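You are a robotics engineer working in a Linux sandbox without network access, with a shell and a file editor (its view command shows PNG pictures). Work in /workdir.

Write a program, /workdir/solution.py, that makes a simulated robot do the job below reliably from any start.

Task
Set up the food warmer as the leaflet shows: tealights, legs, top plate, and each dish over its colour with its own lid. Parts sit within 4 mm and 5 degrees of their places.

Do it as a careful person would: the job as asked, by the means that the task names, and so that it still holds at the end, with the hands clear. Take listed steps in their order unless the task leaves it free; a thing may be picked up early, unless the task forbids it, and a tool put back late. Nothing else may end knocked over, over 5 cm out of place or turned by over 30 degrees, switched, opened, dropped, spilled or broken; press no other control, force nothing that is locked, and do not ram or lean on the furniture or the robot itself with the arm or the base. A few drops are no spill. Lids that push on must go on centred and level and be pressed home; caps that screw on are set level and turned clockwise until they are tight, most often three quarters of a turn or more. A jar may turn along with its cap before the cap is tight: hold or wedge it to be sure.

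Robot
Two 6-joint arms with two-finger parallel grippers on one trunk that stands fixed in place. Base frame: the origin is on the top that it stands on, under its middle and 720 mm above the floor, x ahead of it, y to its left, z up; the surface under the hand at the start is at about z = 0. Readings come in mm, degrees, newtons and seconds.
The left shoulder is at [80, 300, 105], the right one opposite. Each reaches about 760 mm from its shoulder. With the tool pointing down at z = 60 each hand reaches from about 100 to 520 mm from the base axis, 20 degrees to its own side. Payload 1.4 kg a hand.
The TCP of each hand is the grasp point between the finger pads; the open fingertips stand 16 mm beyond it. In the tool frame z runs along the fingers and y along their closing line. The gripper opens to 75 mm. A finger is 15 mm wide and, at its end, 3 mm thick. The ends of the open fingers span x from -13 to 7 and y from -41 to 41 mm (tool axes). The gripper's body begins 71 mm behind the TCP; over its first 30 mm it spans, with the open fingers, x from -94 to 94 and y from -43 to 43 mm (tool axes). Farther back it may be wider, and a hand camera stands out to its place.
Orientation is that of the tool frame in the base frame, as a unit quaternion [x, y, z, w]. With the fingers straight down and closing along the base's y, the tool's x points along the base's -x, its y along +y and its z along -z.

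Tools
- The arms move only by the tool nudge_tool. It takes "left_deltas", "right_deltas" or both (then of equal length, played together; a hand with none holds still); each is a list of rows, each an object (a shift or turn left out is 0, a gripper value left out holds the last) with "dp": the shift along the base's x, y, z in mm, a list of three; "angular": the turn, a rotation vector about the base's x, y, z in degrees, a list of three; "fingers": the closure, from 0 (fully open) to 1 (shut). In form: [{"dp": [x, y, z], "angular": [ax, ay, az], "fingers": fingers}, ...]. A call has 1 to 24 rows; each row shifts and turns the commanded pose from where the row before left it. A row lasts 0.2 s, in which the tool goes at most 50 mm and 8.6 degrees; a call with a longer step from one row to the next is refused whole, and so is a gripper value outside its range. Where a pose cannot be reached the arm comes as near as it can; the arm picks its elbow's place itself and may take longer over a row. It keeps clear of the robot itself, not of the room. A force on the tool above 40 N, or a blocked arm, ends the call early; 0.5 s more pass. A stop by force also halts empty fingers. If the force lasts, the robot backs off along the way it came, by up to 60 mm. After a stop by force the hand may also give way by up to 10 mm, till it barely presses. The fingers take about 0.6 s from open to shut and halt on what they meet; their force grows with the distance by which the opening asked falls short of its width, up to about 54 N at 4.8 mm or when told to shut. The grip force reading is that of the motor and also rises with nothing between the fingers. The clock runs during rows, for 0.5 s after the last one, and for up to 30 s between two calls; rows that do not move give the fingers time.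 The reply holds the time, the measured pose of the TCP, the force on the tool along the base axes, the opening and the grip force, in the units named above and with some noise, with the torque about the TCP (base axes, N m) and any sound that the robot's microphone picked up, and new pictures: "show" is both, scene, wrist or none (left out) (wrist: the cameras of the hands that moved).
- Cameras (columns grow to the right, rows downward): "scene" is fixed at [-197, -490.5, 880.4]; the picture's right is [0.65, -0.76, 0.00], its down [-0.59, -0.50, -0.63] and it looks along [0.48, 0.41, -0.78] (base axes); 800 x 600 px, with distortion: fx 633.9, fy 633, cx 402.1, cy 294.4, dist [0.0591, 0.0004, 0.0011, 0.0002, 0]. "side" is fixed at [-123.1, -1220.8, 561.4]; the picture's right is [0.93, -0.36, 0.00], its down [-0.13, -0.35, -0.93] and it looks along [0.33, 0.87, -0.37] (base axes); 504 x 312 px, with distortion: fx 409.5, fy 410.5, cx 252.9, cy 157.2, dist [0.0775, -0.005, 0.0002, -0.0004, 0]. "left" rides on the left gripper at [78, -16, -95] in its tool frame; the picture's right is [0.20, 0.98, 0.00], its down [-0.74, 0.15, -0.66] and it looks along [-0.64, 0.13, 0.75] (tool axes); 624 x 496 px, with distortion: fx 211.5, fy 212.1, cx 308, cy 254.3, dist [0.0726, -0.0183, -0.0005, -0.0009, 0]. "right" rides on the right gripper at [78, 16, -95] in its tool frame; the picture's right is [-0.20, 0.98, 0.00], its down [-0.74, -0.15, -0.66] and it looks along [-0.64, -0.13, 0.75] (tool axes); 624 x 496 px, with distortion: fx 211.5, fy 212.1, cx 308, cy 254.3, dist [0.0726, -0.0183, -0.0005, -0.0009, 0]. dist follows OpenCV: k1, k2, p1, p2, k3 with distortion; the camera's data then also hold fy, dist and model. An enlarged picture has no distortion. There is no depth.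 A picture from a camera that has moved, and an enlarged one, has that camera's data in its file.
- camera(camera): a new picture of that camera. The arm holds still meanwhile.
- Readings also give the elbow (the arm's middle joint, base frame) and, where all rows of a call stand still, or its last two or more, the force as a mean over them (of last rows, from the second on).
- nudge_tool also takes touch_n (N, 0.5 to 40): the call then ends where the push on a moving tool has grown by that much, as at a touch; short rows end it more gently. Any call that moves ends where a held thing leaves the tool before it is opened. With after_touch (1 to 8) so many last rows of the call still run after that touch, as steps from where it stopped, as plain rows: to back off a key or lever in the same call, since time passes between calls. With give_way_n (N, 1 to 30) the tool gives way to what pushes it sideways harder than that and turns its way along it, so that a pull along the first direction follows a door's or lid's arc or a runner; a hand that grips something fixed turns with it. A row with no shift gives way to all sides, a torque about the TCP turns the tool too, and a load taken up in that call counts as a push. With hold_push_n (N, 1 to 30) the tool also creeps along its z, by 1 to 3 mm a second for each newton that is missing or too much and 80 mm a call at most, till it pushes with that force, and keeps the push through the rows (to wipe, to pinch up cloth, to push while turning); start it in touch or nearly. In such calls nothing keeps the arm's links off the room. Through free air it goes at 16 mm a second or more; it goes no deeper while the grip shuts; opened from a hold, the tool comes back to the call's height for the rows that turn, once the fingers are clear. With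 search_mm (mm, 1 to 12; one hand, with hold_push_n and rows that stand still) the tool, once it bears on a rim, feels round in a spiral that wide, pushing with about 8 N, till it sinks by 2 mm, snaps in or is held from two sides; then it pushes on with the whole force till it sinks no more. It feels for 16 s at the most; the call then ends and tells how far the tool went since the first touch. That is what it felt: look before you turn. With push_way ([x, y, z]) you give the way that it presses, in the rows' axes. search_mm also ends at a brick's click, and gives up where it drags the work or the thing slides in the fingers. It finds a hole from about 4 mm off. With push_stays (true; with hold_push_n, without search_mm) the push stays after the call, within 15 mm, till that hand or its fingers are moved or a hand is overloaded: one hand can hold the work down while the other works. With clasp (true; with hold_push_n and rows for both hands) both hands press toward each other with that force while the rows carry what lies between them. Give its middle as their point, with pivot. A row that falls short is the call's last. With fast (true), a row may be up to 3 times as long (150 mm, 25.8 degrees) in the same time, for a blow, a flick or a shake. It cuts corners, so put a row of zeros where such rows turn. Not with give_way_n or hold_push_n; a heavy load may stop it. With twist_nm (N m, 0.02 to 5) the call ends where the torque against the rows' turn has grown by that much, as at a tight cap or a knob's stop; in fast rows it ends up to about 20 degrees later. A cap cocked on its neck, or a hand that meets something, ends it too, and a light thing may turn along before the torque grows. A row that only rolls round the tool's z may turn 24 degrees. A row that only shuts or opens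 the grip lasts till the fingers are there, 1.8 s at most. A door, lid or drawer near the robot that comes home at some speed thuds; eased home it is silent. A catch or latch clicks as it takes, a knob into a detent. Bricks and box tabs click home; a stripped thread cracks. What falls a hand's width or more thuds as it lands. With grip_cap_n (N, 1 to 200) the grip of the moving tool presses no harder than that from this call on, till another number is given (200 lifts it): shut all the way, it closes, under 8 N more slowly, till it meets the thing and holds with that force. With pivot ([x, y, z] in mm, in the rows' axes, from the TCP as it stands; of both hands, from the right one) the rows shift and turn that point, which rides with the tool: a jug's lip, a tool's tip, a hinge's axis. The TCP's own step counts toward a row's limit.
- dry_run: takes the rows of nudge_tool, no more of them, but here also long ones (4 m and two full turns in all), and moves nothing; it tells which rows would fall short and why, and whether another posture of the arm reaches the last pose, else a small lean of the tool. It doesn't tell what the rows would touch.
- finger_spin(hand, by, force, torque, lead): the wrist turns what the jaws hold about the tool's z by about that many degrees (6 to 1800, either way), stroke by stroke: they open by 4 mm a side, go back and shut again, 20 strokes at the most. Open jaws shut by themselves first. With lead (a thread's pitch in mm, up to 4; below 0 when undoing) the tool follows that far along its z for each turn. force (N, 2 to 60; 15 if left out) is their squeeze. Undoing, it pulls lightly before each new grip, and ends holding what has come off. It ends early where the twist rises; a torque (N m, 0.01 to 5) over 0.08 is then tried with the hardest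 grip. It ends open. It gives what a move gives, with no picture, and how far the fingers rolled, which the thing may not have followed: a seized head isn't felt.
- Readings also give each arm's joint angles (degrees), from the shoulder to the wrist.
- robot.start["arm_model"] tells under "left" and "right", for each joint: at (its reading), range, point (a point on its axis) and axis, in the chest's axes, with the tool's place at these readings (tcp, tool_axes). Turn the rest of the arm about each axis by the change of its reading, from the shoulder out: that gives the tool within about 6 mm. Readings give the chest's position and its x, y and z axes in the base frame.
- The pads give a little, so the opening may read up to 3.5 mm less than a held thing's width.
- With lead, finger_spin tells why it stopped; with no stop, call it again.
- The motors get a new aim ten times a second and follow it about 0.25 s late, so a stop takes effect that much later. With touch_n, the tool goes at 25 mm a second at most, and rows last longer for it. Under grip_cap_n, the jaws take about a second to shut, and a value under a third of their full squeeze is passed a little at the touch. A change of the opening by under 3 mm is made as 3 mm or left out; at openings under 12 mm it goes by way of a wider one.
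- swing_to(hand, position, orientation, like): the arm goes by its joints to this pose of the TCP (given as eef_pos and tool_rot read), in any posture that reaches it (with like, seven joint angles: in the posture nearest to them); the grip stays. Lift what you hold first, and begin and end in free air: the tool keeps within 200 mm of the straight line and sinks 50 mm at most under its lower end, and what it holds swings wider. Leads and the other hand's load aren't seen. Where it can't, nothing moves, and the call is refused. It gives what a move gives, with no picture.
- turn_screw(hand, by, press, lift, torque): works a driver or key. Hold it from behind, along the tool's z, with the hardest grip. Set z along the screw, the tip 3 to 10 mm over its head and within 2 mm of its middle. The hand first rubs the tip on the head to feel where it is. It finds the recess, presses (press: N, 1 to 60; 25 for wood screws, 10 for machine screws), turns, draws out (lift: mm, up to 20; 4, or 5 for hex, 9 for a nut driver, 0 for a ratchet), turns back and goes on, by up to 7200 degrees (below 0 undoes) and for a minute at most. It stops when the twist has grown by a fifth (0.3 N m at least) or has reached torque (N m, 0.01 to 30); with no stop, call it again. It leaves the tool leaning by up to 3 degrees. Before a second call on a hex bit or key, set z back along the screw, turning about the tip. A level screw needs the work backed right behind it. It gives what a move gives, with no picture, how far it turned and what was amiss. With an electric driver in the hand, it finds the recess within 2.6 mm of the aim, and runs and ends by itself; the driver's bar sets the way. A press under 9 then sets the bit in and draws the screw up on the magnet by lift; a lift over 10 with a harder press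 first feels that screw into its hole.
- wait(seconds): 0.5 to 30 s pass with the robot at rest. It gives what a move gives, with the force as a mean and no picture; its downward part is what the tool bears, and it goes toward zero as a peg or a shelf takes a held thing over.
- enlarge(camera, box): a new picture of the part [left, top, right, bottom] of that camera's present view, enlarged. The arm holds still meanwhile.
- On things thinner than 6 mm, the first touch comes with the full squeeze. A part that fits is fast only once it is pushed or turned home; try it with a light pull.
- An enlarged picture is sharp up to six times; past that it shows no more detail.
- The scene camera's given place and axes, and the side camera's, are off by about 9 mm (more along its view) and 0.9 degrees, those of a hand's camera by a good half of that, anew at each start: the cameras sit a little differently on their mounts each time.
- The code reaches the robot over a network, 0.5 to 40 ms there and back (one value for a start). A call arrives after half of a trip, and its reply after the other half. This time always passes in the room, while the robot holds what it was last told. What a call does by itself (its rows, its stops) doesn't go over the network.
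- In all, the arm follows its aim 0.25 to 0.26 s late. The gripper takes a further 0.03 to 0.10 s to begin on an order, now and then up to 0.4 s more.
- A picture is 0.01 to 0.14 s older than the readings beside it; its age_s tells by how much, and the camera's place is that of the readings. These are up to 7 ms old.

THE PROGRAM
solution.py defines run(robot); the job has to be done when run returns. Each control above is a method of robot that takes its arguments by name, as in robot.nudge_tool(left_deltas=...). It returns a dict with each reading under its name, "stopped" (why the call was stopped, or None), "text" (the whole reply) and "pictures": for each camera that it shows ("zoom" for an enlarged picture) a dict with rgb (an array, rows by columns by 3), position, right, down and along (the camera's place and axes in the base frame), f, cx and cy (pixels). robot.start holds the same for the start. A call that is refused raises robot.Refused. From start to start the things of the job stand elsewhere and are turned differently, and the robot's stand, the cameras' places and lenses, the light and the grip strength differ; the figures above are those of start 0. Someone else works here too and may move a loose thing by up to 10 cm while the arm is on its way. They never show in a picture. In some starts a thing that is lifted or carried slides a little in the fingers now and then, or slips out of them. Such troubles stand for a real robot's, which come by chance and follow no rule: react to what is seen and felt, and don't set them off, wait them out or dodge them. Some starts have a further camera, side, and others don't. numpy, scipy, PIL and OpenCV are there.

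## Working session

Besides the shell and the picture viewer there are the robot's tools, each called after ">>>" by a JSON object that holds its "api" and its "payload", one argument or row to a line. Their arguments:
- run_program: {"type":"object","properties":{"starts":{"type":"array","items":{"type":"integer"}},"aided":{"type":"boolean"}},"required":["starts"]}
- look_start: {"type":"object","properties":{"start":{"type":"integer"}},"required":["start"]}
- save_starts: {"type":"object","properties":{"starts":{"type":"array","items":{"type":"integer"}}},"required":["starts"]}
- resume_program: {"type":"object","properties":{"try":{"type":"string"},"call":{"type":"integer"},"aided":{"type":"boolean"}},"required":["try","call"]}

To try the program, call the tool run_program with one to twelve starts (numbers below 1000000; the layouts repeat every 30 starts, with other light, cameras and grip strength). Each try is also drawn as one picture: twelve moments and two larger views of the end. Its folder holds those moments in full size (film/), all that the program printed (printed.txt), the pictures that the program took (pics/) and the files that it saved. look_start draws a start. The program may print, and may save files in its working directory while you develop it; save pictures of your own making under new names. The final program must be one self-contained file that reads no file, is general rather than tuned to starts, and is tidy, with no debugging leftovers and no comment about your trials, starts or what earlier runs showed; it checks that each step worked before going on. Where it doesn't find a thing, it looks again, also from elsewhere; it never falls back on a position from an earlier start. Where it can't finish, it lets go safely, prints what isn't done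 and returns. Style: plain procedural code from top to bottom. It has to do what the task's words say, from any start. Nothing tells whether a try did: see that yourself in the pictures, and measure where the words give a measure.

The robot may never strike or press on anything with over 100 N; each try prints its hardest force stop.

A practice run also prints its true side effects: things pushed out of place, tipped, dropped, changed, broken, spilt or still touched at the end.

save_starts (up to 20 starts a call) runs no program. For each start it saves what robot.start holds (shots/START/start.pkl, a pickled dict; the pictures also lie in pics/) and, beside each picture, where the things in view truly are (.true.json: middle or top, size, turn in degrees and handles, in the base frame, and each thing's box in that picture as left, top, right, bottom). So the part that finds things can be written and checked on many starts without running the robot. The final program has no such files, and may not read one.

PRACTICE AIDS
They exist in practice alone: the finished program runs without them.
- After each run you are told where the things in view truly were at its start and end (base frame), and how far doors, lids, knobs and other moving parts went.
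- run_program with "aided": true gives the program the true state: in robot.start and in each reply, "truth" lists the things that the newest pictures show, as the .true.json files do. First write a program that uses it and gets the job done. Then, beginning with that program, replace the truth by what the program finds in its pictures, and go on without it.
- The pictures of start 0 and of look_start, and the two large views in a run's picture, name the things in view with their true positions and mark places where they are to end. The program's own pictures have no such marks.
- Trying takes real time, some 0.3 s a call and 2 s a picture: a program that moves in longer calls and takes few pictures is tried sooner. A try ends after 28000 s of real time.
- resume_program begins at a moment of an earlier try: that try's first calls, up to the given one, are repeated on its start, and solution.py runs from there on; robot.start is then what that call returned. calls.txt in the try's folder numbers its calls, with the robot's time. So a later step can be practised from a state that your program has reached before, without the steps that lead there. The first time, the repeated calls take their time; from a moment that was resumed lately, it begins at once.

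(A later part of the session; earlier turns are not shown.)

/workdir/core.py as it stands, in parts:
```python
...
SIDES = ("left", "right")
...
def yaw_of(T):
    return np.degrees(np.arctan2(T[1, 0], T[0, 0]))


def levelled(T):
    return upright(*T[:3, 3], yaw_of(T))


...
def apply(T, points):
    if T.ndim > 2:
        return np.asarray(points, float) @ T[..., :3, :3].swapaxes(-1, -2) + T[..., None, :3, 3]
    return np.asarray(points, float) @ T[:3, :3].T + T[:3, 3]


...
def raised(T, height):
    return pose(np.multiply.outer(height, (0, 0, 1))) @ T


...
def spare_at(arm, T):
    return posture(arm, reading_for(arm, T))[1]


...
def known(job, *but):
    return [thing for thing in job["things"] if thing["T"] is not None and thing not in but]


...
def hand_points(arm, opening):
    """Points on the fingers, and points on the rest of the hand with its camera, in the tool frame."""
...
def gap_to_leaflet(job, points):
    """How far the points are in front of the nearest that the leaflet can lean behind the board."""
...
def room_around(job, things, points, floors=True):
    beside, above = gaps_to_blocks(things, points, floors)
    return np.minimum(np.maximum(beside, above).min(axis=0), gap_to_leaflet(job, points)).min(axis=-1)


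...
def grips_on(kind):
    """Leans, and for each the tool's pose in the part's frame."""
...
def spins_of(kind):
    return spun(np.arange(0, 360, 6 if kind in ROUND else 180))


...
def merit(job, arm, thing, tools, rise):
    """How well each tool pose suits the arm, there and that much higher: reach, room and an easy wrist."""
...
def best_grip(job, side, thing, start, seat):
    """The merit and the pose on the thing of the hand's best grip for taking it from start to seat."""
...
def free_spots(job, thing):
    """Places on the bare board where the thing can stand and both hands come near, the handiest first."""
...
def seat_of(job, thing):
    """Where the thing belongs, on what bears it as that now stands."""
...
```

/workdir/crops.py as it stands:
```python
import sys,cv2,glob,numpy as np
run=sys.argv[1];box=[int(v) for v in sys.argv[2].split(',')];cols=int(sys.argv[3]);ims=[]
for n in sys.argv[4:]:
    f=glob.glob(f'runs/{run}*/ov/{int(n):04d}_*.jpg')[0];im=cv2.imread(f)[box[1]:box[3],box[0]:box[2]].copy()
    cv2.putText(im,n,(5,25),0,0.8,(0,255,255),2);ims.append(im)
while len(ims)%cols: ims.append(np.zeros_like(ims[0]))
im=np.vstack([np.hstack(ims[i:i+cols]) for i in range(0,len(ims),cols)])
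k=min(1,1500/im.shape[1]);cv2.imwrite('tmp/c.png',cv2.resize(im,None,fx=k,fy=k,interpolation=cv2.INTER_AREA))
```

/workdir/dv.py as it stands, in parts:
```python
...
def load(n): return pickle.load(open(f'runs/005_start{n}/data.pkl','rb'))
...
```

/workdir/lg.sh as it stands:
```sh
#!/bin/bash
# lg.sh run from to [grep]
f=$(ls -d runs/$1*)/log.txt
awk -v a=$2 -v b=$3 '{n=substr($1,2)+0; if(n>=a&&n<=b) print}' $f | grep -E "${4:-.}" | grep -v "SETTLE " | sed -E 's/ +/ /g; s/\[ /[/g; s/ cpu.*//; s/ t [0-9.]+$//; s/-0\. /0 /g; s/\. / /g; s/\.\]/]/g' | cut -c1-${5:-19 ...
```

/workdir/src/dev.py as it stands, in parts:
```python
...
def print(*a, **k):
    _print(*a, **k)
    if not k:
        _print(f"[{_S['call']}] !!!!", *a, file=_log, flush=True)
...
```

View /workdir/tmp/c.png

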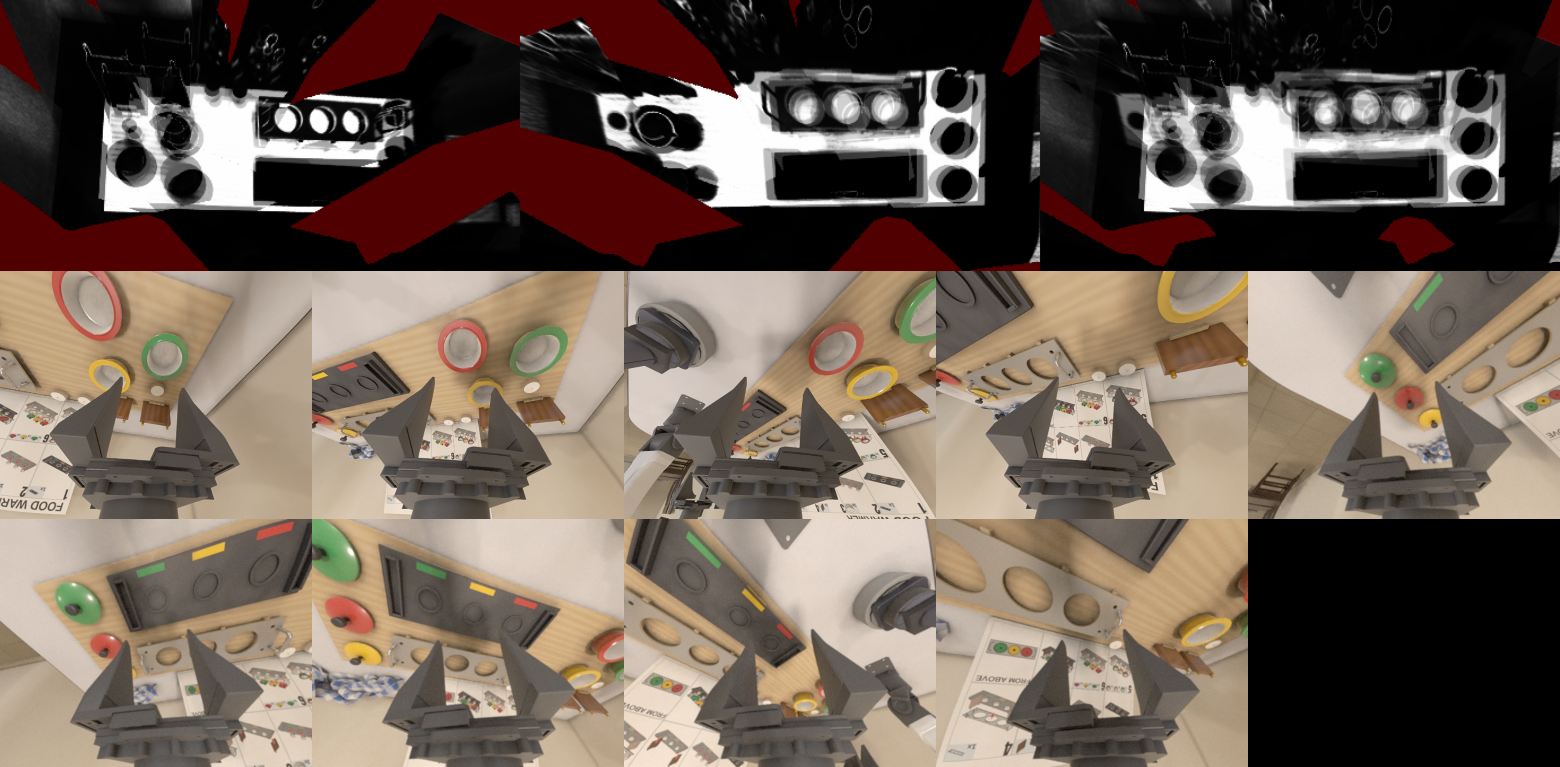

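```bash
cd /workdir && cat > t11.py <<'E'
import sys,glob,pickle;from fake import *
def state(run,call=9999):
    f=[f for f in sorted(glob.glob(f'runs/{run}/states/*.pkl')) if int(f.split('/')[-1][:4])<=call][-1]
    job,extra=pickle.load(open(f,'rb'));return job,extra
def by(job,n): return next(t for t in job['things'] if t['name']==n)
if __name__=='__main__':
  for run in ('016_start4','016_start8','016_start10','016_start5'):
    job,_=state(run,200 if run[-1]=='5' else 205);t=by(job,'leg 2');t['T']=t['home'];print(run,t['T'][:3,3],yaw_of(t['T']),job['board']['T'][:3,3],*[a['errors'][:9] for a in job['arms'].values()])
    seat=seat_of(job,t)
    for side in SIDES:
        arm=job['arms'][side]
        for lean,grip in grips_on('leg'):
            o=levelled(t['T'])@spins_of('leg')@grip;s=seat@spins_of('leg')@grip;f,r=hand_points(arm,32)
            if lean<25 and side=='left': print('  ',side,lean,'take',merit(job,arm,t,o,54),'spare',spare_at(arm,o),spare_at(arm,raised(o,54)),'roomf',room_around(job,known(job,t),apply(o,f),False),'r',room_around(job,known(job,t),apply(o,r)),'leaf',gap_to_leaflet(job,apply(o,r)).min(-1))
    for spot in free_spots(job,t): print('   spot',spot[:2,3],[round(best_grip(job,s,t,t['T'],spot)[0],1) for s in SIDES],[round(best_grip(job,s,t,spot,seat)[0],1) for s in SIDES])
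E
python3 t11.py
```

```text
016_start4 [431.  223.3   8. ] -89.01872495992697 [326.2 -54.3   8. ] [ 0.4  0.2  0.4  3.3  2.2 -0.7  3.1  0.8  0.8] [ 1.7 -0.1  0.3 -1.5 -2.2 -0.8 -6.1  3.2  2.3]
   left 0.0 take [14.2 -inf] spare [21.3 22.7] [ 9.  11.1] roomf [28.1 28.2] r [55.3 24. ] leaf [65.9 65.5]
   left 4.0 take [14.2 -inf] spare [22.4 20.9] [10.1  9.7] roomf [28.1 28.2] r [48.1 29.3] leaf [66.9 66.9]
   left 8.0 take [14.2 -inf] spare [23.4 19. ] [11.1  8.1] roomf [28.1 28.2] r [40.5 32.9] leaf [66.5 66.6]
   left 12.0 take [14.2 -inf] spare [24.3 17.1] [12.   6.4] roomf [28.1 28.2] r [32.4 37. ] leaf [65.9 66. ]
   left 16.0 take [14.1 -inf] spare [25.1 15.1] [12.8  4.5] roomf [28.1 28.3] r [24.  41.3] leaf [65.2 65.3]
   left 20.0 take [ 13. -inf] spare [25.7 12.9] [13.5  2.5] roomf [28.1 28.3] r [15.3 45.8] leaf [64.3 64.5]
   left 24.0 take [10.1 -inf] spare [26.3 10.7] [14.2  0.3] roomf [28.1 28.3] r [ 6.2 50.5] leaf [63.3 63.4]
   spot [220.  70.] [np.float64(32.4), -inf] [-inf, -inf]
   spot [250.  70.] [np.float64(32.1), -inf] [-inf, -inf]
   spot [280.  80.] [np.float64(31.7), -inf] [-inf, -inf]
   spot [310.  80.] [np.float64(31.4), -inf] [-inf, -inf]
016_start8 [447.9 214.6   8. ] -89.69994815322148 [338.5 -61.1   8. ] [ 0.1  0.1  0.6 -2.9  0.5 -3.1 -3.  -0.2  4.2] [  0.4   0.3   0.5  -5.4  -0.3  -1.  -12.   -1.9   5.2]
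   left 0.0 take [-inf -inf] spare [12.8 15.1] [0.2 2.9] roomf [28.  28.1] r [57.4 24. ] leaf [65.6 65.9]
   left 4.0 take [-inf -inf] spare [13.9 13.7] [1.4 1.3] roomf [28.  28.1] r [50.6 29.1] leaf [66.9 66.9]
   left 8.0 take [-inf -inf] spare [15.  12.1] [ 2.5 -0.4] roomf [28.  28.2] r [43.5 32.8] leaf [66.6 66.5]
   left 12.0 take [ 9.7 -inf] spare [16.  10.4] [ 3.5 -2.2] roomf [28.  28.2] r [35.9 36.8] leaf [66.  65.9]
   left 16.0 take [10.6 -inf] spare [16.8  8.5] [ 4.4 -4.1] roomf [28.  28.2] r [27.9 41.1] leaf [65.3 65.2]
   left 20.0 take [10.8 -inf] spare [17.6  6.5] [ 5.2 -6.2] roomf [28.  28.2] r [19.6 45.7] leaf [64.5 64.3]
   left 24.0 take [10.4 -inf] spare [18.2  4.3] [ 5.9 -8.5] roomf [28.  28.2] r [10.9 50.5] leaf [63.4 63.3]
   spot [230.  60.] [np.float64(23.0), -inf] [-inf, -inf]
   spot [260.  60.] [np.float64(22.8), -inf] [-inf, -inf]
   spot [290.  70.] [np.float64(22.4), -inf] [-inf, -inf]
   spot [320.  70.] [np.float64(22.1), -inf] [-inf, -inf]
016_start10 [447.  213.4   8. ] -89.8429779797632 [336.9 -62.3   8. ] [-0.  -0.1  0.8 -1.7 -0.1 -2.8  2.2  0.8  2.6] [-0.5  0.3  0.  -3.6  1.  -0.9 -9.5 -3.5  3.4]
   left 0.0 take [ 9.5 -inf] spare [15.6 17.9] [3.3 5.8] roomf [27.8 27.9] r [54.8 24. ] leaf [65.7 66. ]
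   left 4.0 take [10.8 -inf] spare [16.8 16.4] [4.5 4.3] roomf [27.8 27.9] r [47.9 29.1] leaf [67. 67.]
   left 8.0 take [11.9 -inf] spare [17.9 14.8] [5.6 2.6] roomf [27.8 27.9] r [40.5 32.8] leaf [66.6 66.6]
   left 12.0 take [12.9 -inf] spare [19.  13.1] [6.7 0.7] roomf [27.8 28. ] r [32.8 36.8] leaf [66.1 66. ]
   left 16.0 take [13.8 -inf] spare [19.9 11.2] [ 7.6 -1.3] roomf [27.8 28. ] r [24.6 41.1] leaf [65.4 65.3]
   left 20.0 take [13.2 -inf] spare [20.7  9.1] [ 8.4 -3.4] roomf [27.8 28. ] r [16.2 45.7] leaf [64.5 64.4]
   left 24.0 take [11.5 -inf] spare [21.3  6.8] [ 9.2 -5.7] roomf [27.8 28. ] r [ 7.4 50.5] leaf [63.5 63.4]
   spot [230.  60.] [np.float64(27.7), -inf] [-inf, np.float64(23.4)]
   spot [260.  60.] [np.float64(27.4), -inf] [-inf, np.float64(20.2)]
   spot [290.  70.] [np.float64(27.0), -inf] [-inf, -inf]
   spot [320.  70.] [np.float64(26.8), -inf] [-inf, -inf]
016_start5 [444.3 333.8   8. ] -90.27383478064736 [330.3 -63.8   8. ] [-0.6 -0.   0.6 -0.3 -0.1  0.   4.1  0.3  1.5] [-0.7 -0.2  0.7  0.8  1.   0.3  3.1 -2.8  1.8]
   left 0.0 take [10.  10.7] spare [18.5 17.7] [6.4 5.5] roomf [37.7 60.3] r [24.  50.9] leaf [65.3 65.9]
   left 4.0 take [ 9.3 11.1] spare [17.8 18.1] [5.6 5.8] roomf [40.8 60.3] r [28.6 44. ] leaf [66.8 66.7]
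   left 8.0 take [ 8.4 11.4] spare [17.  18.4] [4.7 6.1] roomf [43.  60.3] r [32.6 36.6] leaf [66.5 66.3]
   left 12.0 take [ 7.4 11.5] spare [16.  18.5] [3.7 6.2] roomf [45.1 60.3] r [36.4 28.8] leaf [65.9 65.8]
   left 16.0 take [ 6.3 11. ] spare [14.9 18.6] [2.6 6.3] roomf [47.4 57.9] r [40.6 20.7] leaf [65.2 65. ]
   left 20.0 take [-inf  9.9] spare [13.7 18.5] [1.3 6.2] roomf [49.9 54.3] r [45.2 12.3] leaf [64.4 64.1]
   left 24.0 take [-inf  4.2] spare [12.2 18.3] [-0.1  6. ] roomf [52.5 50.8] r [49.9  3.6] leaf [63.4 63.1]
   spot [230.  60.] [np.float64(28.9), -inf] [np.float64(34.2), np.float64(30.3)]
   spot [260.  60.] [np.float64(28.6), -inf] [np.float64(33.9), np.float64(30.2)]
   spot [290.  70.] [np.float64(28.2), -inf] [np.float64(33.5), np.float64(27.5)]
   spot [320.  70.] [np.float64(27.9), -inf] [np.float64(32.9), np.float64(24.2)]
```

```bash
cd /workdir && ./lg.sh 016_start7 0 30 "errors" 200; ./lg.sh 016_start7 270 335 "look|seated|PICK|PUT|STOP|!!|LET" 230 | head -40; ./lg.sh 016_start7 328 335 " \.[lr]" 200
```

```text
[21] errors [-0.5 0.4 -1.9 -2 -1.3 -1.9 -8.2 5.7 -3.1 -0.1 0.1 -0.1 0.1 -0.5 0.1] mount [-7.3 -4.7 9 -0.5 0.1 0.2] cast [0.1 -0.1 -0.1]
[21] errors [-0.8 0.5 -0.8 2.1 1.2 3.8 6.7 -2.7 -0.4 0.1 0 0 -0.2 -0.6 -0.1] mount [-2.5 -2.2 -7.9 0.1 -0.7 0.1] cast [-0.8 -0.1 -0.6]
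[270] STOP/TEXT None ['head pan, tilt: [-11.9, 57.3]']
[271] STOP/TEXT None ['head pan, tilt: [-11.9, 57.3]']
[272] STOP/TEXT None ['head pan, tilt: [-11.9, 57.3]']
[273] STOP/TEXT None ['head pan, tilt: [-11.9, 57.3]']
[274] STOP/TEXT None ['head pan, tilt: [-11.9, 57.3]']
[275] STOP/TEXT None ['head pan, tilt: [-11.9, 57.3]']
[276] STOP/TEXT None ['head pan, tilt: [-11.9, 57.3]']
[277] look leg 2 [448.4 336.2 22.2] yaw -90.8 tilt 0.1 change [-0.5 -0.4 0.1 0.1 -0.6 -0.2] TRUE [440.0, 338.0] foot 22.0 yaw 0.0 tilt 0
[277] PUT_DOWN leg 2 spot [230 60 8] yaw 90.0 tilt 0.0
[278] STOP/TEXT None ['head pan, tilt: [-11.9, 57.3]']
[279] STOP/TEXT None ['head pan, tilt: [-11.9, 57.3]']
[280] STOP/TEXT None ['head pan, tilt: [-11.9, 57.3]']
[281] look leg 2 [228.6 60.1 15.6] yaw -90.0 tilt 0.2 change [-0.2 -0.2 -3.3 0.2 0.1 0.2] TRUE [223.0, 59.0] foot 15.0 yaw 1.0 tilt 1
[282] STOP/TEXT None ['head pan, tilt: [-11.9, 57.3]']
[283] STOP/TEXT None ['head pan, tilt: [-11.9, 57.3]']
[284] STOP/TEXT None ['head pan, tilt: [-11.9, 57.3]']
[285] STOP/TEXT None ['head pan, tilt: [-11.9, 57.3]']
[286] STOP/TEXT None ['head pan, tilt: [-11.9, 57.3]']
[287] STOP/TEXT None ['head pan, tilt: [-11.9, 57.3]']
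[288] STOP/TEXT None ['head pan, tilt: [-11.9, 57.3]']
[288] LET_GO leg 2 [230.4 60.5 8.5] yaw -90.0 tilt 0.1 left at [230.8 61.4 67.7] lean 1 roll -35
[289] STOP/TEXT None ['head pan, tilt: [-11.9, 57.3]']
[290] STOP/TEXT None ['head pan, tilt: [-11.9, 57.3]']
[291] look leg 2 [230 60 8.4] yaw -90.2 tilt 0.4 change [-0.3 -0.5 0.4 -0.1 -0.4 -0.2] TRUE [224.0, 59.0] foot 8.0 yaw 0.0 tilt 0
[291] seated? leg 2 True [0.1 0.4 0.5]
[291] PICK leg 2 right at [230 60 70.4] lean 4 roll 25
[292] STOP/TEXT None ['head pan, tilt: [-11.9, 57.3]']
[293] STOP/TEXT None ['head pan, tilt: [-11.9, 57.3]']
[294] STOP/TEXT None ['head pan, tilt: [-11.9, 57.3]']
[295] STOP/TEXT None ['head pan, tilt: [-11.9, 57.3]']
[296] STOP/TEXT None ['head pan, tilt: [-11.9, 57.3]']
[297] STOP/TEXT None ['head pan, tilt: [-11.9, 57.3]']
[298] look leg 2 [229.8 59.3 8 ] yaw -90.1 tilt 0.0 change [-0.2 -0.7 0 0 0 0 ] TRUE [224.0, 59.0] foot 8.0 yaw 0.0 tilt 0
[299] STOP/TEXT None ['head pan, tilt: [-11.9, 57.3]']
[300] STOP/TEXT None ['head pan, tilt: [-11.9, 57.3]']
[301] STOP/TEXT None ['head pan, tilt: [-11.9, 57.3]']
[302] STOP/TEXT None ['head pan, tilt: [-11.9, 57.3]']
[303] STOP/TEXT None ['head pan, tilt: [-11.9, 57.3]']
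[304] look leg 2 [230.3 59.1 25.5] yaw -89.9 tilt 0.7 change [0.6 0.2 0.2 0.4 0.5 0.2] TRUE [225.0, 59.0] foot 25.0 yaw 1.0 tilt 0
[304] PUT_DOWN leg 2 seat [245.5 -32.2 22 ] yaw -0.6 tilt 0.0
[328] .l n4 cmd [2.2 -16 1.7 -2.1 -0.7 1.6] got [0 -0.1 0 0 0 0 ] at [408.1 6.7 90.7] F [0.3 7.2 1.3] op 35.5 g 0.1
[329] .l n3 cmd [0 0 0 0 0 0] got [-0.1 -0.4 0.1 0 0 -0.1] at [408 6.3 90.8] F [0 7.5 0.8] op 35.5 g 0.0
[329] .r n3 cmd [0 0 0 0 0 0] got [-0.1 -0.1 -0.1 0 0 0 ] at [234.5 -45.2 113.1] F [0 -4.5 0.4] op 35.0 g 0.0
[330] .l n4 cmd [2.2 -15.8 1.8 -2.1 -0.7 1.6] got [0 0 0 0 0 0] at [408 6.3 90.8] F [0.3 6.8 1.9] op 35.5 g 0.1
[331] .l n3 cmd [0 0 0 0 0 0] got [0 -0.1 0 0 0 0 ] at [408 6.2 90.8] F [0.6 7.1 1.3] op 35.5 g 0.1
[331] .r n3 cmd [0 0 0 0 0 0] got [0 0 0 0 0 0] at [234.5 -45.3 113.1] F [-1.1 -5 0.8] op 35.0 g 0.0
[332] .l n4 cmd [2.3 -15.4 1.7 -2.1 -0.7 1.7] got [-0.2 -0.3 -0.4 0.2 0.2 0 ] at [407.8 5.9 90.4] F [-0.2 8.1 0 ] op 35.5 g 0.0
[333] .l n3 cmd [0 0 0 0 0 0] got [0 -0.1 0 0 -0.1 -0.1] at [407.8 5.8 90.4] F [-0.2 8.4 1 ] op 35.5 g 0.2
[333] .r n3 cmd [0 0 0 0 0 0] got [0 -0.2 0 0 0 -0.1] at [234.4 -45.4 112.9] F [-0.4 -3.8 0.1] op 35.0 g 0.0
[334] .l n4 cmd [2.5 -15 2.1 -2.4 -1 1.7] got [0 -1.3 -0.5 -0.5 0.1 -0.1] at [407.8 4.5 89.9] F [-2.1 10 -0.1] op 35.5 g 0.0
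[335] .l n3 cmd [0 0 0 0 0 0] got [0 -0.1 0.1 -0.1 0 -0.1] at [407.8 4.4 90 ] F [1.6 7.2 3 ] op 35.5 g 0.0
[335] .r n3 cmd [0 0 0 0 0 0] got [0 -0.1 0 0 0.1 0 ] at [234.3 -45.7 112.9] F [-1.1 -3.7 -0.7] op 35.0 g 0.1
```

```bash
cd /workdir && ./lg.sh 016_start11 335 356 "look|seated|PICK|PUT|STOP|!!|LET|locate|refit" 250 | head -40
```

```text
[338] locate cam change [0.1 0.2 -0.1 0 -0.1 0.1] [0.2 0.9 0.1 0.1 -0.1 0.1] board:156/1.00 base:94/0.99 reddish:32/0.93 yellowdish:54/0.95 greendish:3/0.77 redlid:44/0.85 yellowlid:23/0.95 greenlid:48/0.98 leg2:13/0.93 tealight2:6/0.89 tealight3:5/1
[338] refit leg 1 slack 8 support 0.00 change [0 0 0 0 0 0]
[338] refit leg 1 slack 8 support 0.12 change [1.9 -4.8 0 0 0 2.2]
[338] refit leg 1 slack 8 support 0.05 change [-0.7 -4.7 0 0 0 -1.1]
[338] refit leg 1 slack 8 support 0.03 change [-2.2 -1.3 0 0 0 0.1]
[338] refit plate slack 1 support 0.65 change [0.1 -0.1 -0.2 0 0 0 ]
[338] refit plate slack 3 support 0.65 change [0.2 -0.1 -0.2 0 0 0 ]
[338] refit plate slack 8 support 0.65 change [0.2 -0.1 -0.2 0 0 0 ]
[338] look leg 1 [240.1 -35.5 21.9] yaw 179.5 tilt 0.0 change [0 0 0 0 0 0] TRUE [241.0, -32.0] foot 22.0 yaw -90.0 tilt 0
[338] look leg 2 [240.9 -350.7 21.9] yaw -0.0 tilt 0.0 change [-0.3 -0.1 0 0 0 0 ] TRUE [240.0, -348.0] foot 22.0 yaw -90.0 tilt 0
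[338] look plate [241.5 -192.5 120.4] yaw 0.3 tilt 0.3 change [0.4 0.4 -0.2 0 0 0 ] TRUE [243.0, -190.0] foot 119.0 yaw -90.0 tilt 0
[338] !!!! plate: the leg 1 isn't where it was
[338] PUT_DOWN plate seat [240.5 -193.1 96.9] yaw 0.1 tilt 0.0
[342] locate cam change [-0.4 -0.3 -0.2 0.1 0 -0.1] [-0.1 -0.3 0.4 0 -0.1 -0.1] board:153/0.99 base:98/0.98 reddish:31/0.93 yellowdish:55/0.94 redlid:45/0.90 yellowlid:23/0.98 greenlid:48/0.98 leg2:13/0.86 tealight2:4/1.00 tealight3:5/1.00
[342] refit leg 1 slack 8 support 0.00 change [0 0 0 0 0 0]
[342] refit leg 1 slack 8 support 0.01 change [-1.6 1.9 0 0 0 0.3]
[342] refit leg 1 slack 8 support 0.09 change [-0.3 -4.6 0 0 0 4.7]
[342] refit leg 1 slack 8 support 0.09 change [-0.8 12.1 0 0 0 0.2]
[342] refit plate slack 1 support 0.67 change [0 0 -0.3 0.1 -0.1 0 ]
[342] refit plate slack 3 support 0.67 change [0 0 -0.4 0.1 -0.1 0 ]
[342] refit plate slack 8 support 0.67 change [0.1 0 -0.4 0.1 -0.1 0 ]
[342] look leg 1 [240.1 -35.5 21.9] yaw 179.5 tilt 0.0 change [0 0 0 0 0 0] TRUE [241.0, -32.0] foot 22.0 yaw -90.0 tilt 0
[342] look leg 2 [240.6 -350.5 21.9] yaw -0.1 tilt 0.0 change [-0.3 0.3 0 0 0 -0.1] TRUE [240.0, -348.0] foot 22.0 yaw -90.0 tilt 0
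[342] look plate [241.7 -193.8 119.4] yaw 0.2 tilt 0.3 change [-0.1 -0.4 -0.2 0 -0.1 0 ] TRUE [243.0, -191.0] foot 117.0 yaw -90.0 tilt 0
[342] !!!! plate: the leg 1 isn't where it was
[342] PUT_DOWN plate seat [240.3 -193 96.9] yaw 0.1 tilt 0.0
[346] locate cam change [-0.5 0.1 -0.1 0.1 0 0 ] [0 0 0.2 0 -0.1 0 ] board:155/1.00 base:96/0.98 reddish:31/0.93 yellowdish:54/0.92 greendish:3/0.77 redlid:44/0.86 yellowlid:23/0.96 greenlid:48/0.98 leg2:13/0.75 tealight2:7/0.82 tealight3:7/1.00
[346] refit leg 1 slack 8 support 0.00 change [0 0 0 0 0 0]
[346] refit leg 1 slack 8 support 0.10 change [2.3 -4.2 0 0 0 1.9]
[346] refit leg 1 slack 8 support 0.08 change [-1.6 -5.1 0 0 0 -4 ]
[346] refit leg 1 slack 8 support 0.05 change [-1.5 0 0 0 0 1 ]
[346] refit plate slack 1 support 0.68 change [0 0 0.2 0 0.1 0 ]
[346] refit plate slack 3 support 0.68 change [-0.1 0 0.3 0 0.1 0 ]
[346] refit plate slack 8 support 0.68 change [-0.1 0 0.3 0 0.1 0 ]
[346] look leg 1 [240.1 -35.5 21.9] yaw 179.5 tilt 0.0 change [0 0 0 0 0 0] TRUE [241.0, -32.0] foot 22.0 yaw -90.0 tilt 0
[346] look leg 2 [240.6 -350.6 21.9] yaw -0.1 tilt 0.0 change [0 -0.1 0 0 0 0 ] TRUE [240.0, -348.0] foot 22.0 yaw -90.0 tilt 0
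[346] look plate [239.8 -192.5 120.9] yaw -0.1 tilt 0.0 change [-0.2 0 0.3 0 0.1 0 ] TRUE [241.0, -190.0] foot 119.0 yaw -90.0 tilt 0
[346] !!!! plate: the leg 1 isn't where it was
[346] PUT_DOWN plate seat [240.3 -193 96.9] yaw 0.1 tilt 0.0
[350] locate cam change [-0.3 -0.2 -0.2 0 0 0 ] [-0.1 0.2 0.2 0 0 0 ] board:152/1.00 base:99/0.99 reddish:31/0.88 yellowdish:54/0.96 redlid:45/0.85 yellowlid:23/0.87 greenlid:48/0.98 leg2:12/0.85 tealight2:6/0.89 tealight3:6/1.00
```

```bash
cd /workdir && ./lg.sh 016_start1/ 0 999 "!!|INSTALLED|seated.*False" 150 2>/dev/null; sed -i 's|f=$(ls -d runs/$1\*)/log.txt|f=$(ls -d runs/$1* \| head -1)/log.txt|' lg.sh;  ./lg.sh 016_start1 0 999 "!!|INSTALLED|seated.*False" 150;  ./lg.sh 016_start1 520 999 "look g|seated|PICK|PUT|!!|LET" 200 | head -60
```

```text
[42] !!!! tealight 2: something is in the hand's way
[103] seated? tealight 2 False [2.1 3.1 5.4]
[103] seated? tealight 2 False [2.1 3.1 5.4]
[131] INSTALLED tealight 2 True
[190] INSTALLED tealight 3 True
[225] INSTALLED tealight 1 True
[291] INSTALLED leg 2 True
[323] INSTALLED leg 1 True
[385] INSTALLED plate True
[427] INSTALLED red dish True
[488] INSTALLED yellow dish True
[544] seated? green dish False [6.2 -0.2 0.4]
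[544] seated? green dish False [6.2 -0.2 0.4]
[552] !!!! green dish: something is in the hand's way
[552] seated? green dish False [7.2 -0.2 0.4]
[568] !!!! green dish: the arm stopped: stopped in row 12 (right hand): the held thing left the tool; the commanded pose is now the measured one
[569] !!!! green dish: the green dish slipped out
[664] seated? green dish False [5.6 -0.7 0.3]
[664] seated? green dish False [5.6 -0.7 0.3]
[707] INSTALLED green dish False
[709] !!!! Not done: green dish, red lid, yellow lid, green lid
[524] look green dish [222 64.4 23.4] yaw 72.2 tilt 0.9 change [0.3 4 1.2 -0.6 0.1 0 ] TRUE [225.0, 65.0] foot 21.0 yaw -124.0 tilt 1
[524] PUT_DOWN green dish seat [237 -279.7 66.9] yaw 0.1 tilt 0.0
[528] look green dish [235.3 -279.5 109.6] yaw 72.1 tilt 0.6 change [0 0.7 1.4 0.3 0.4 -0.3] TRUE [237.0, -280.0] foot 109.0 yaw -124.0 tilt 1
[541] LET_GO green dish [235.7 -283.9 78.2] yaw 72.2 tilt 1.7 right at [195.7 -275.4 119.9] lean 9 roll 62
[544] look green dish [236.4 -285.9 66.7] yaw 72.2 tilt 0.4 change [0.7 -1.9 -0.2 0 0.4 0 ] TRUE [239.0, -286.0] foot 67.0 yaw -124.0 tilt 0
[544] seated? green dish False [6.2 -0.2 0.4]
[544] seated? green dish False [6.2 -0.2 0.4]
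[544] PICK green dish right at [264.2 -254.7 112.6] lean 7 roll -54
[548] look green dish [236 -286.8 66.7] yaw 72.2 tilt 0.4 change [-0.3 -0.9 0 0 0 0 ] TRUE [239.0, -286.0] foot 67.0 yaw -124.0 tilt 0
[552] !!!! green dish: something is in the hand's way
[552] seated? green dish False [7.2 -0.2 0.4]
[552] PICK green dish right at [263.3 -255.1 113 ] lean 8 roll -54
[556] look green dish [236.1 -286.8 66.7] yaw 72.2 tilt 0.4 change [0 0 0 0 0 0] TRUE [238.0, -285.0] foot 67.0 yaw -124.0 tilt 0
[566] look green dish [239.2 -284.2 69.4] yaw -41.8 tilt 2.0 change [2.5 2.2 -2.1 1.1 0.4 -0.2] TRUE [243.0, -285.0] foot 67.0 yaw -119.0 tilt 1
[566] PUT_DOWN green dish spot [220 70 8] yaw 90.0 tilt 0.0
[568] !!!! green dish: the arm stopped: stopped in row 12 (right hand): the held thing left the tool; the commanded pose is now the measured one
[568] PUT_DOWN green dish spot [220 70 8] yaw 90.0 tilt 0.0
[569] !!!! green dish: the green dish slipped out
[591] PICK green dish left at [425.2 54.5 53.9] lean 7 roll -44
[598] look green dish [466.6 62.1 8 ] yaw 0.0 tilt 0.0 change [0.5 -1.1 0 0 0 0 ] TRUE [470.0, 62.0] foot 8.0 yaw -99.0 tilt 0
[603] look green dish [463.9 59.4 27 ] yaw -78.0 tilt 1.5 change [-1 -3.4 0.2 1.2 -1 0 ] TRUE [466.0, 59.0] foot 26.0 yaw -105.0 tilt 1
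[603] PUT_DOWN green dish spot [220 70 8] yaw 90.0 tilt 0.0
[606] look green dish [217 67.7 19.7] yaw -114.3 tilt 1.5 change [-1.3 -1.8 0.3 -0.3 1.2 -0.1] TRUE [220.0, 69.0] foot 19.0 yaw -142.0 tilt 1
[609] look green dish [219.2 70.2 15.9] yaw -114.3 tilt 0.5 change [-0.1 -0.2 0 -0.2 0.1 0 ] TRUE [222.0, 72.0] foot 16.0 yaw -142.0 tilt 1
[622] LET_GO green dish [219.9 69.4 8.9] yaw -114.3 tilt 0.3 left at [184.2 89.8 54.6] lean 6 roll -55
[625] look green dish [220.2 69.7 7.8] yaw -114.3 tilt 1.2 change [0.3 0.3 -0.2 -1.1 0.5 0 ] TRUE [223.0, 72.0] foot 8.0 yaw -142.0 tilt 0
[625] seated? green dish True [0.4 -0.2 1.2]
[625] PICK green dish right at [180.5 82.8 53.9] lean 7 roll -1
[632] look green dish [220 71 8] yaw -114.3 tilt 0.0 change [-0.2 1.4 0 0 0 0 ] TRUE [223.0, 72.0] foot 8.0 yaw -142.0 tilt 0
[639] look green dish [222 73.2 26.1] yaw 71.7 tilt 1.3 change [1.7 2.6 1.1 -1.1 -0.3 0 ] TRUE [225.0, 75.0] foot 24.0 yaw -135.0 tilt 1
[639] PUT_DOWN green dish seat [238 -279.9 67 ] yaw 0.4 tilt 0.0
[643] look green dish [237.1 -277.9 111.4] yaw 72.4 tilt 0.3 change [-0.7 2.9 1.7 0.1 -0.3 0.1] TRUE [238.0, -278.0] foot 112.0 yaw -134.0 tilt 0
[645] look green dish [238.5 -281.1 107.4] yaw 72.6 tilt 0.1 change [0.2 -0.2 0 0.3 0 0 ] TRUE [240.0, -281.0] foot 108.0 yaw -134.0 tilt 0
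[661] LET_GO green dish [238.6 -283.2 73.6] yaw 72.6 tilt 1.1 right at [198.4 -273.4 119.2] lean 7 roll 62
[664] look green dish [238.5 -285.2 66.2] yaw 72.6 tilt 0.3 change [-0.1 -2 -0.7 0 0.3 0 ] TRUE [240.0, -285.0] foot 67.0 yaw -134.0 tilt 0
[664] seated? green dish False [5.6 -0.7 0.3]
[664] seated? green dish False [5.6 -0.7 0.3]
[664] PICK green dish right at [265.5 -253.3 112.5] lean 8 roll -54
[668] look green dish [238.1 -287.5 66.3] yaw 72.6 tilt 0.3 change [-0.4 -2.3 0 0 0 0 ] TRUE [240.0, -285.0] foot 67.0 yaw -134.0 tilt 0
[678] look green dish [240.9 -286.3 69.1] yaw -40.5 tilt 2.0 change [2 1.4 -1.4 -0.3 1 -0.1] TRUE [244.0, -284.0] foot 67.0 yaw -131.0 tilt 1
[678] PUT_DOWN green dish spot [220 70 8] yaw 90.0 tilt 0.0
[682] look green dish [219.5 72.8 14.8] yaw 72.5 tilt 0.1 change [-0.7 2 -2.7 0.3 0.1 0 ] TRUE [225.0, 71.0] foot 10.0 yaw -18.0 tilt 2
[685] look green dish [220.3 70.4 13.3] yaw 72.5 tilt 0.5 change [0.7 0.7 -0.7 -0.1 -0.2 0 ] TRUE [225.0, 68.0] foot 8.0 yaw -18.0 tilt 2
[695] look green dish [221.4 70.1 17.5] yaw 72.2 tilt 0.9 change [1 0.1 -0.9 0.1 -0.7 0.1] TRUE [225.0, 68.0] foot 14.0 yaw -19.0 tilt 2
[704] LET_GO green dish [219.9 69.9 10.4] yaw 72.2 tilt 0.6 right at [180.7 80.4 64.3] lean 5 roll -0
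[707] look green dish [221 69.6 9.2] yaw 72.2 tilt 0.9 change [1.1 -0.3 1.2 0.9 0.2 0 ] TRUE [224.0, 67.0] foot 8.0 yaw -19.0 tilt 0
[707] seated? green dish True [1.1 1.2 0.9]
[709] !!!! Not done: green dish, red lid, yellow lid, green lid
```

```bash
cd /workdir && ./lg.sh 016_start1 340 545 "look plate|refit plate|LET_GO plate|seated. plate|PUT_DOWN .*seat" 170 | head -50; python3 crops.py 016_start1 0,0,1248,700 2 527 543 2>&1 | tail -1; ls runs/016_start1/ov | sed -n '55,80p' | tr '\n' ' '
```

```text
[340] refit plate slack 1 support 0.77 change [-0.8 -1.4 0.4 -0.1 0.3 0.2]
[340] refit plate slack 3 support 0.76 change [-0.8 -1.5 0.4 -0.1 0.3 0.2]
[340] refit plate slack 8 support 0.76 change [-0.9 -1.5 0.4 -0.1 0.3 0.2]
[340] look plate [401.8 -190 33.9] yaw 0.3 tilt 1.0 change [-0.7 -0.9 0.1 0 0.3 0.2] TRUE [405.0, -189.0] foot 32.0 yaw -90.0 tilt 1
[340] PUT_DOWN plate seat [238.3 -190.9 96.9] yaw 0.1 tilt 0.0
[344] refit plate slack 1 support 0.62 change [-1 0.1 -0.4 0.1 -1.1 0.1]
[344] refit plate slack 3 support 0.62 change [-1 0.1 -0.4 0.1 -1.1 0.1]
[344] refit plate slack 8 support 0.62 change [-1 0.2 -0.4 0.1 -1.1 0.1]
[344] look plate [235.3 -189.8 118.4] yaw 0.4 tilt 1.2 change [-1.6 0.3 -0.3 0 -1.2 0.3] TRUE [239.0, -189.0] foot 115.0 yaw -90.0 tilt 1
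[348] refit plate slack 1 support 0.62 change [0 0.2 0.1 0 0 0.1]
[348] refit plate slack 3 support 0.63 change [-0.1 0.2 0.2 0 0.1 0.1]
[348] refit plate slack 8 support 0.63 change [-0.1 0.2 0.2 0 0.1 0.1]
[348] look plate [237.2 -190.7 117.1] yaw 0.2 tilt 0.2 change [-0.3 -0.1 0 0 0 0.1] TRUE [241.0, -191.0] foot 115.0 yaw -90.0 tilt 1
[364] refit plate slack 1 support 0.63 change [0 0.2 -0.1 -0.1 0 -0.1]
[364] refit plate slack 3 support 0.64 change [0 0.2 -0.1 -0.1 0 -0.1]
[364] refit plate slack 8 support 0.63 change [0 0.2 -0.1 -0.1 0 -0.1]
[364] look plate [237 -191.1 117.8] yaw -0.4 tilt 0.4 change [0 0.2 0 0 -0.1 0 ] TRUE [241.0, -191.0] foot 116.0 yaw -91.0 tilt 0
[381] LET_GO plate [237.3 -189.7 97.6] yaw -0.0 tilt 0.3 left at [240.1 -17.8 132.7] lean 21 roll 64; right at [238.9 -361.8 132.4] lean 8 roll 19
[385] refit plate slack 1 support 0.68 change [0.3 -0.2 1.1 0.2 -0.3 0 ]
[385] refit plate slack 3 support 0.68 change [0.2 -0.1 1.3 0.2 -0.2 0 ]
[385] refit plate slack 8 support 0.68 change [0.2 -0.1 1.3 0.2 -0.2 0 ]
[385] look plate [237.6 -189.9 98 ] yaw -0.0 tilt 0.3 change [0.3 -0.2 1.1 0.2 -0.3 0 ] TRUE [242.0, -190.0] foot 97.0 yaw -90.0 tilt 0
[385] seated? plate True [0.8 1.1 0.4]
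[385] seated? plate True [0.8 0 0.1]
[401] PUT_DOWN red dish seat [237.6 -91.9 66.9] yaw -0.0 tilt 0.0
[405] look plate [239 -190.9 96.9] yaw -0.1 tilt 0.0 change [1.4 -1 0 0 0 -0.1] TRUE [242.0, -190.0] foot 97.0 yaw -90.0 tilt 0
[407] look plate [239.1 -190.9 96.9] yaw -0.1 tilt 0.0 change [0.1 0 0 0 0 0 ] TRUE [242.0, -190.0] foot 97.0 yaw -90.0 tilt 0
[427] look plate [238.2 -190.6 96.9] yaw 0.3 tilt 0.0 change [-0.9 0.3 0 0 0 0.4] TRUE [240.0, -190.0] foot 97.0 yaw -90.0 tilt 0
[463] PUT_DOWN yellow dish seat [238.4 -190.5 66.9] yaw 0.3 tilt 0.0
[467] look plate [237.3 -190.2 96.9] yaw 0.2 tilt 0.0 change [-1.1 0.3 0 0 0 -0.1] TRUE [240.0, -190.0] foot 97.0 yaw -90.0 tilt 0
[488] look plate [236.9 -190.7 96.9] yaw 0.1 tilt 0.0 change [-0.4 -0.5 0 0 0 -0.1] TRUE [240.0, -190.0] foot 97.0 yaw -90.0 tilt 0
[511] refit plate slack 8 support 0.75 change [0 9 0 0 0 -0]
[518] refit plate slack 8 support 0.10 change [0.3 -0.9 0 0 0 0.2]
[524] refit plate slack 8 support 0.08 change [0.4 -0.2 0 0 0 0.1]
[524] PUT_DOWN green dish seat [237 -279.7 66.9] yaw 0.1 tilt 0.0
[528] look plate [236.7 -181.7 96.9] yaw 0.3 tilt 0.0 change [-0.1 0 0 0 0 0.2] TRUE [240.0, -190.0] foot 97.0 yaw -90.0 tilt 0
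[544] look plate [236.5 -181.7 97 ] yaw 0.5 tilt 0.0 change [-0.2 0 0 0 0 0.1] TRUE [240.0, -189.0] foot 97.0 yaw -90.0 tilt 0
IndexError: list index out of range
0393_right.jpg 0401_right.jpg 0405_right.jpg 0407_right.jpg 0427_right.jpg 0433_left.jpg 0439_left.jpg 0442_left.jpg 0451_left.jpg 0458_right.jpg 0463_right.jpg 0467_right.jpg 0488_right.jpg 0494_left.jpg 0499_left.jpg 0503_left.jpg 0511_left.jpg 0518_right.jpg 0524_right.jpg 0528_right.jpg 0544_right.jpg 0548_right.jpg 0556_right.jpg 0566_right.jpg 0598_left.jpg 0603_left.jpg 
```

```bash
cd /workdir && python3 crops.py 016_start1 0,0,1248,700 2 511 528 544 566; ./lg.sh 016_start1 511 511 . 300;  ./lg.sh 016_start1 528 528 . 300
```

```text
[511] locate cam change [-0.4 -0.2 -0.2 0 0 -0.1] board:61/1.00 base:31/1.00 plate:14/0.35 reddish:4/0.83 leg1:8/0.94
[511] refit plate slack 8 support 0.75 change [0 9 0 0 0 -0]
[511] locate cam change [-0.5 -0.2 -0.2 0 0 -0.1] board:61/0.98 base:31/1.00 plate:13/0.86 reddish:3/1.00 leg1:10/0.95
[511] refit green dish slack 1 support 0.93 change [0 0.5 -0.3 -0.5 0.1 0 ]
[511] look green dish [221.1 60 7.7] yaw -30.1 tilt 0.6 change [0 0.5 -0.3 -0.5 0.1 0 ] TRUE [224.0, 60.0] foot 8.0 yaw -132.0 tilt 0
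[511] seated? green dish True [1.1 -0.3 0.6]
[511] PICK green dish right at [181.4 73 53.9] lean 7 roll -0
[528] locate cam change [-0.3 1.3 1.1 0 -0.3 -0.1] board:66/1.00 base:48/1.00 plate:74/0.50 yellowdish:13/0.72 redlid:28/0.89 yellowlid:20/0.85 leg2:7/0.64
[528] refit green dish slack 1 support 0.86 change [-0.4 0.1 -0.1 0.2 0.5 0 ]
[528] look plate [236.7 -181.7 96.9] yaw 0.3 tilt 0.0 change [-0.1 0 0 0 0 0.2] TRUE [240.0, -190.0] foot 97.0 yaw -90.0 tilt 0
[528] look green dish [235.3 -279.5 109.6] yaw 72.1 tilt 0.6 change [0 0.7 1.4 0.3 0.4 -0.3] TRUE [237.0, -280.0] foot 109.0 yaw -124.0 tilt 1
```

View /workdir/tmp/c.png

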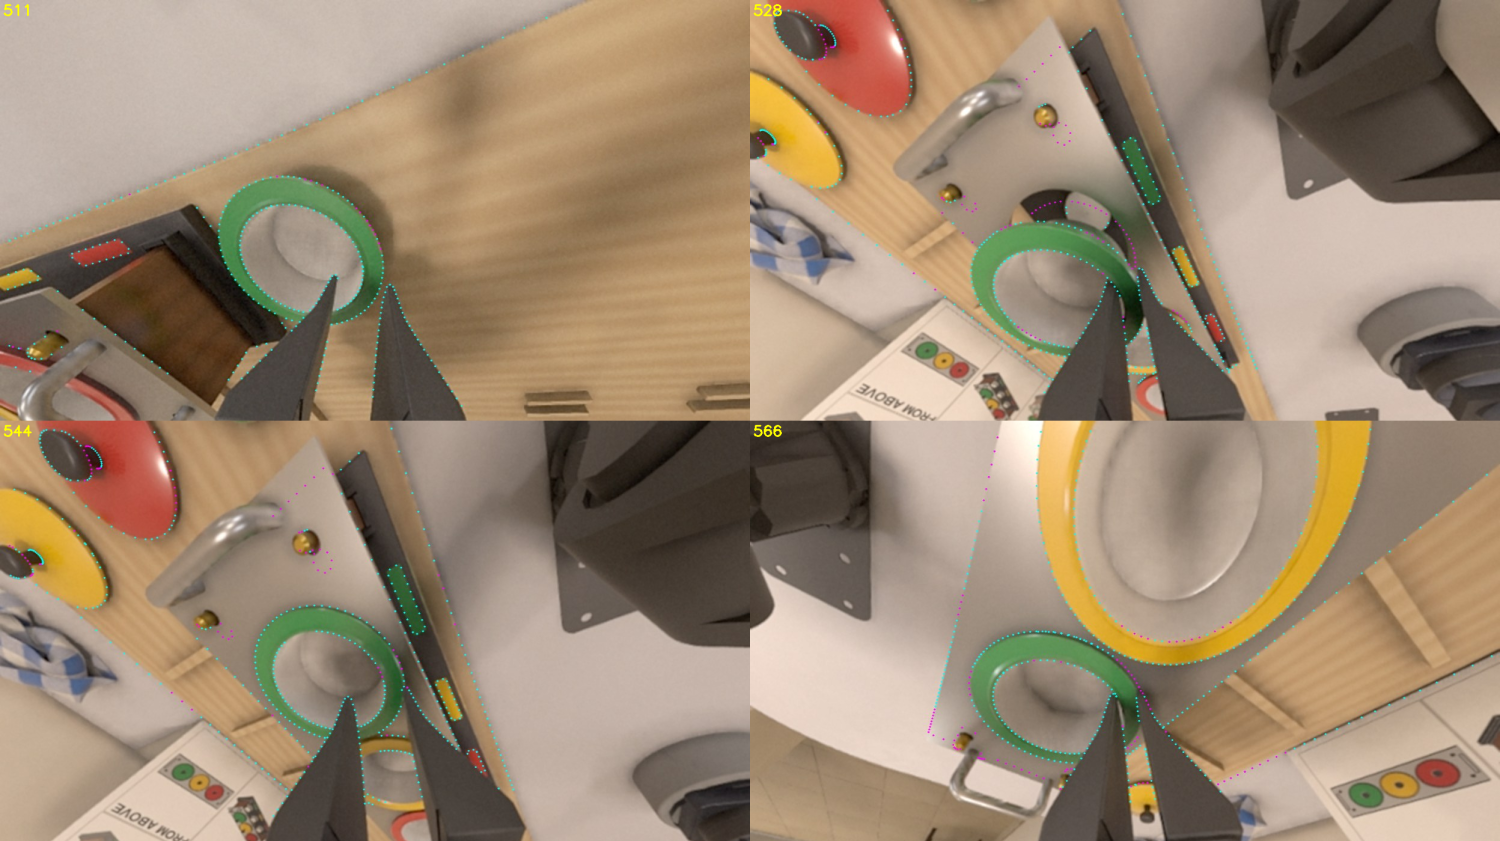

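```bash
cd /workdir && ./lg.sh 016_start1 557 570 " \.r|STOP" 170 | grep -v "head pan"; ./lg.sh 016_start1 36 42 " \.[rl]" 170;  ./lg.sh 016_start1 26 36 "look" 170
```

```text
[557] .r n3 cmd [0.3 0.6 -6.3 -0.1 -0.1 0.2] got [0.4 0.5 -6.1 0 -0.1 0 ] at [266.3 -253.4 124.3] F [-0.6 0.1 -0.7] op 26.8 g 0.0
[558] .r n4 cmd [0.6 -0.4 -12.4 -0.3 -0.1 0.4] got [0.9 -0.1 -5.3 -0.5 -0.5 0.4] at [267.2 -253.5 119 ] F [0.9 0.4 6.6] op 26.8 g 0.0
[559] .r n3 cmd [-0.3 -0.3 -7 0 0 0 ] got [-0.2 0 -0.5 0.3 -1.1 0.1] at [267 -253.5 118.5] F [0.8 -0.6 11.7] op 26.6 g 0.2
[560] .r n3 cmd [-0.1 -0.3 -6.5 -0.1 1.6 -0.1] got [0.1 0.3 -0.8 0.5 0.3 0.2] at [267.1 -253.2 117.7] F [-1.5 -1.4 14.7] op 26.4 g 0.0
[561] .r n2 cmd [-0.2 -0.6 -5.7 0 0 0 ] got [0 0.1 -0.3 0.1 -0.1 0 ] at [267.1 -253.1 117.4] F [0.9 -2.1 21.2] op 26.4 g 0.1
[562] .r n2 cmd [-0.2 -0.7 -5.4 0 0 0 ] got [-0.5 -0.1 -1.1 0.1 0.1 0 ] at [266.6 -253.2 116.3] F [0.2 -2.2 24.5] op 26.4 g 0.0
[563] .r n2 cmd [0.3 -0.6 -4.3 0 0 0 ] got [-1.1 -0.2 -2.3 0.3 0.1 0.1] at [265.5 -253.4 114 ] F [0.1 -2.3 26.7] op 26.4 g 0.1
[564] .r n3 cmd [0 0 0 0 0 0] got [2.1 1 -0.9 0.4 -0.3 -0.2] at [267.6 -252.4 113.1] F [-0.2 -1.9 26.3] op 10.8 g 26.6
[565] .r n5 cmd [2.1 1 19.1 0.4 -0.3 -0.2] got [1.7 0.4 4.1 -0.2 1 -0.4] at [269.3 -252 117.2] F [0.4 -1.5 13.5] op 10.6 g 26.7
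[567] .r n24 cmd [8.7 201.6 55.8 -1.8 -9.7 68.8] got [9.1 196.6 40.1 -1.2 -7.5 69 ] at [278.4 -55.4 157.3] F [0.2 0 -0.1] op 10.4 g 26.7
[568] .r n15 cmd [-92.1 134.1 -1.5 0.9 -5.6 43.9] got [-68.5 109.1 19.4 3.2 -5.8 35.1] at [209.9 53.7 176.7] F [-0.5 -0.1 -1.4] op 5.2 g 0.0
[568] STOP/TEXT stopped in row 12 (right hand): the held thing left the tool; the commanded pose is now the measured one ['stopped in row 12 (right hand): the held thing 
[569] .r n11 cmd [-25.7 29.7 5.9 -2.5 3.5 9.8] got [-25 29.3 6.1 -2.3 3.7 9.2] at [184.9 83 182.8] F [0.4 0.6 1.4] op 0.0 g 18.4
[570] .r n24 cmd [167.2 -298.5 -12.1 -2.3 6.8 -55.9] got [166.9 -297.4 -12.5 -3.2 6.7 -55.5] at [351.8 -214.4 170.3] F [1.7 1.4 1.6] op 0.0 g 18.6
[36] .l n24 cmd [-254.2 -21.6 12.4 -0.5 0.6 10.5] got [-253.5 -22.1 12.8 -0.3 0.4 10.3] at [216.5 16.1 68.8] F [4.4 -4.3 0.3] op 36.8 g 14.2
[37] .l n4 cmd [-27.8 9.7 -5.5 0 0.1 1.4] got [-28 10.2 -5.6 0.1 0.2 1.3] at [188.5 26.3 63.2] F [1.6 -0.4 0.5] op 36.8 g 13.9
[38] .l n4 cmd [-0.1 0.6 -18 -0.1 0.2 0.3] got [0 0.2 -15.3 -0.5 -0.2 0.5] at [188.5 26.5 47.9] F [-0.6 -0.2 0.5] op 36.8 g 14.6
[40] .l n8 cmd [8.6 -12.9 -13.1 15.9 9.3 0.1] got [6.5 -9.7 -9.7 15.8 9.6 0.2] at [195 16.8 38.2] F [-1 2 1.8] op 36.8 g 14.2
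[41] .l n3 cmd [2 -2.7 -5.9 0 0 0 ] got [0.2 -0.7 -0.4 0.5 0.2 0.1] at [195.2 16.1 37.8] F [-1.5 1.4 5.8] op 36.8 g 13.9
[42] .l n3 cmd [1.8 -2.1 -5.7 0 0 0 ] got [-0.7 1.1 -2.5 0.8 0.4 0 ] at [194.5 17.2 35.3] F [-1.3 2.3 6.8] op 36.8 g 14.2
[28] look tealight 2 [469.2 40.1 8 ] yaw 0.0 tilt 0.0 change [-0.5 0.3 0 0 0 0 ] TRUE [473.0, 40.0] foot 8.0 yaw -90.0 tilt 0
[35] look tealight 2 [469.2 39.9 29.5] yaw -77.9 tilt 0.3 change [0.4 0.3 -0.2 0 0 0 ] TRUE [473.0, 39.0] foot 31.0 yaw -90.0 tilt 0
```

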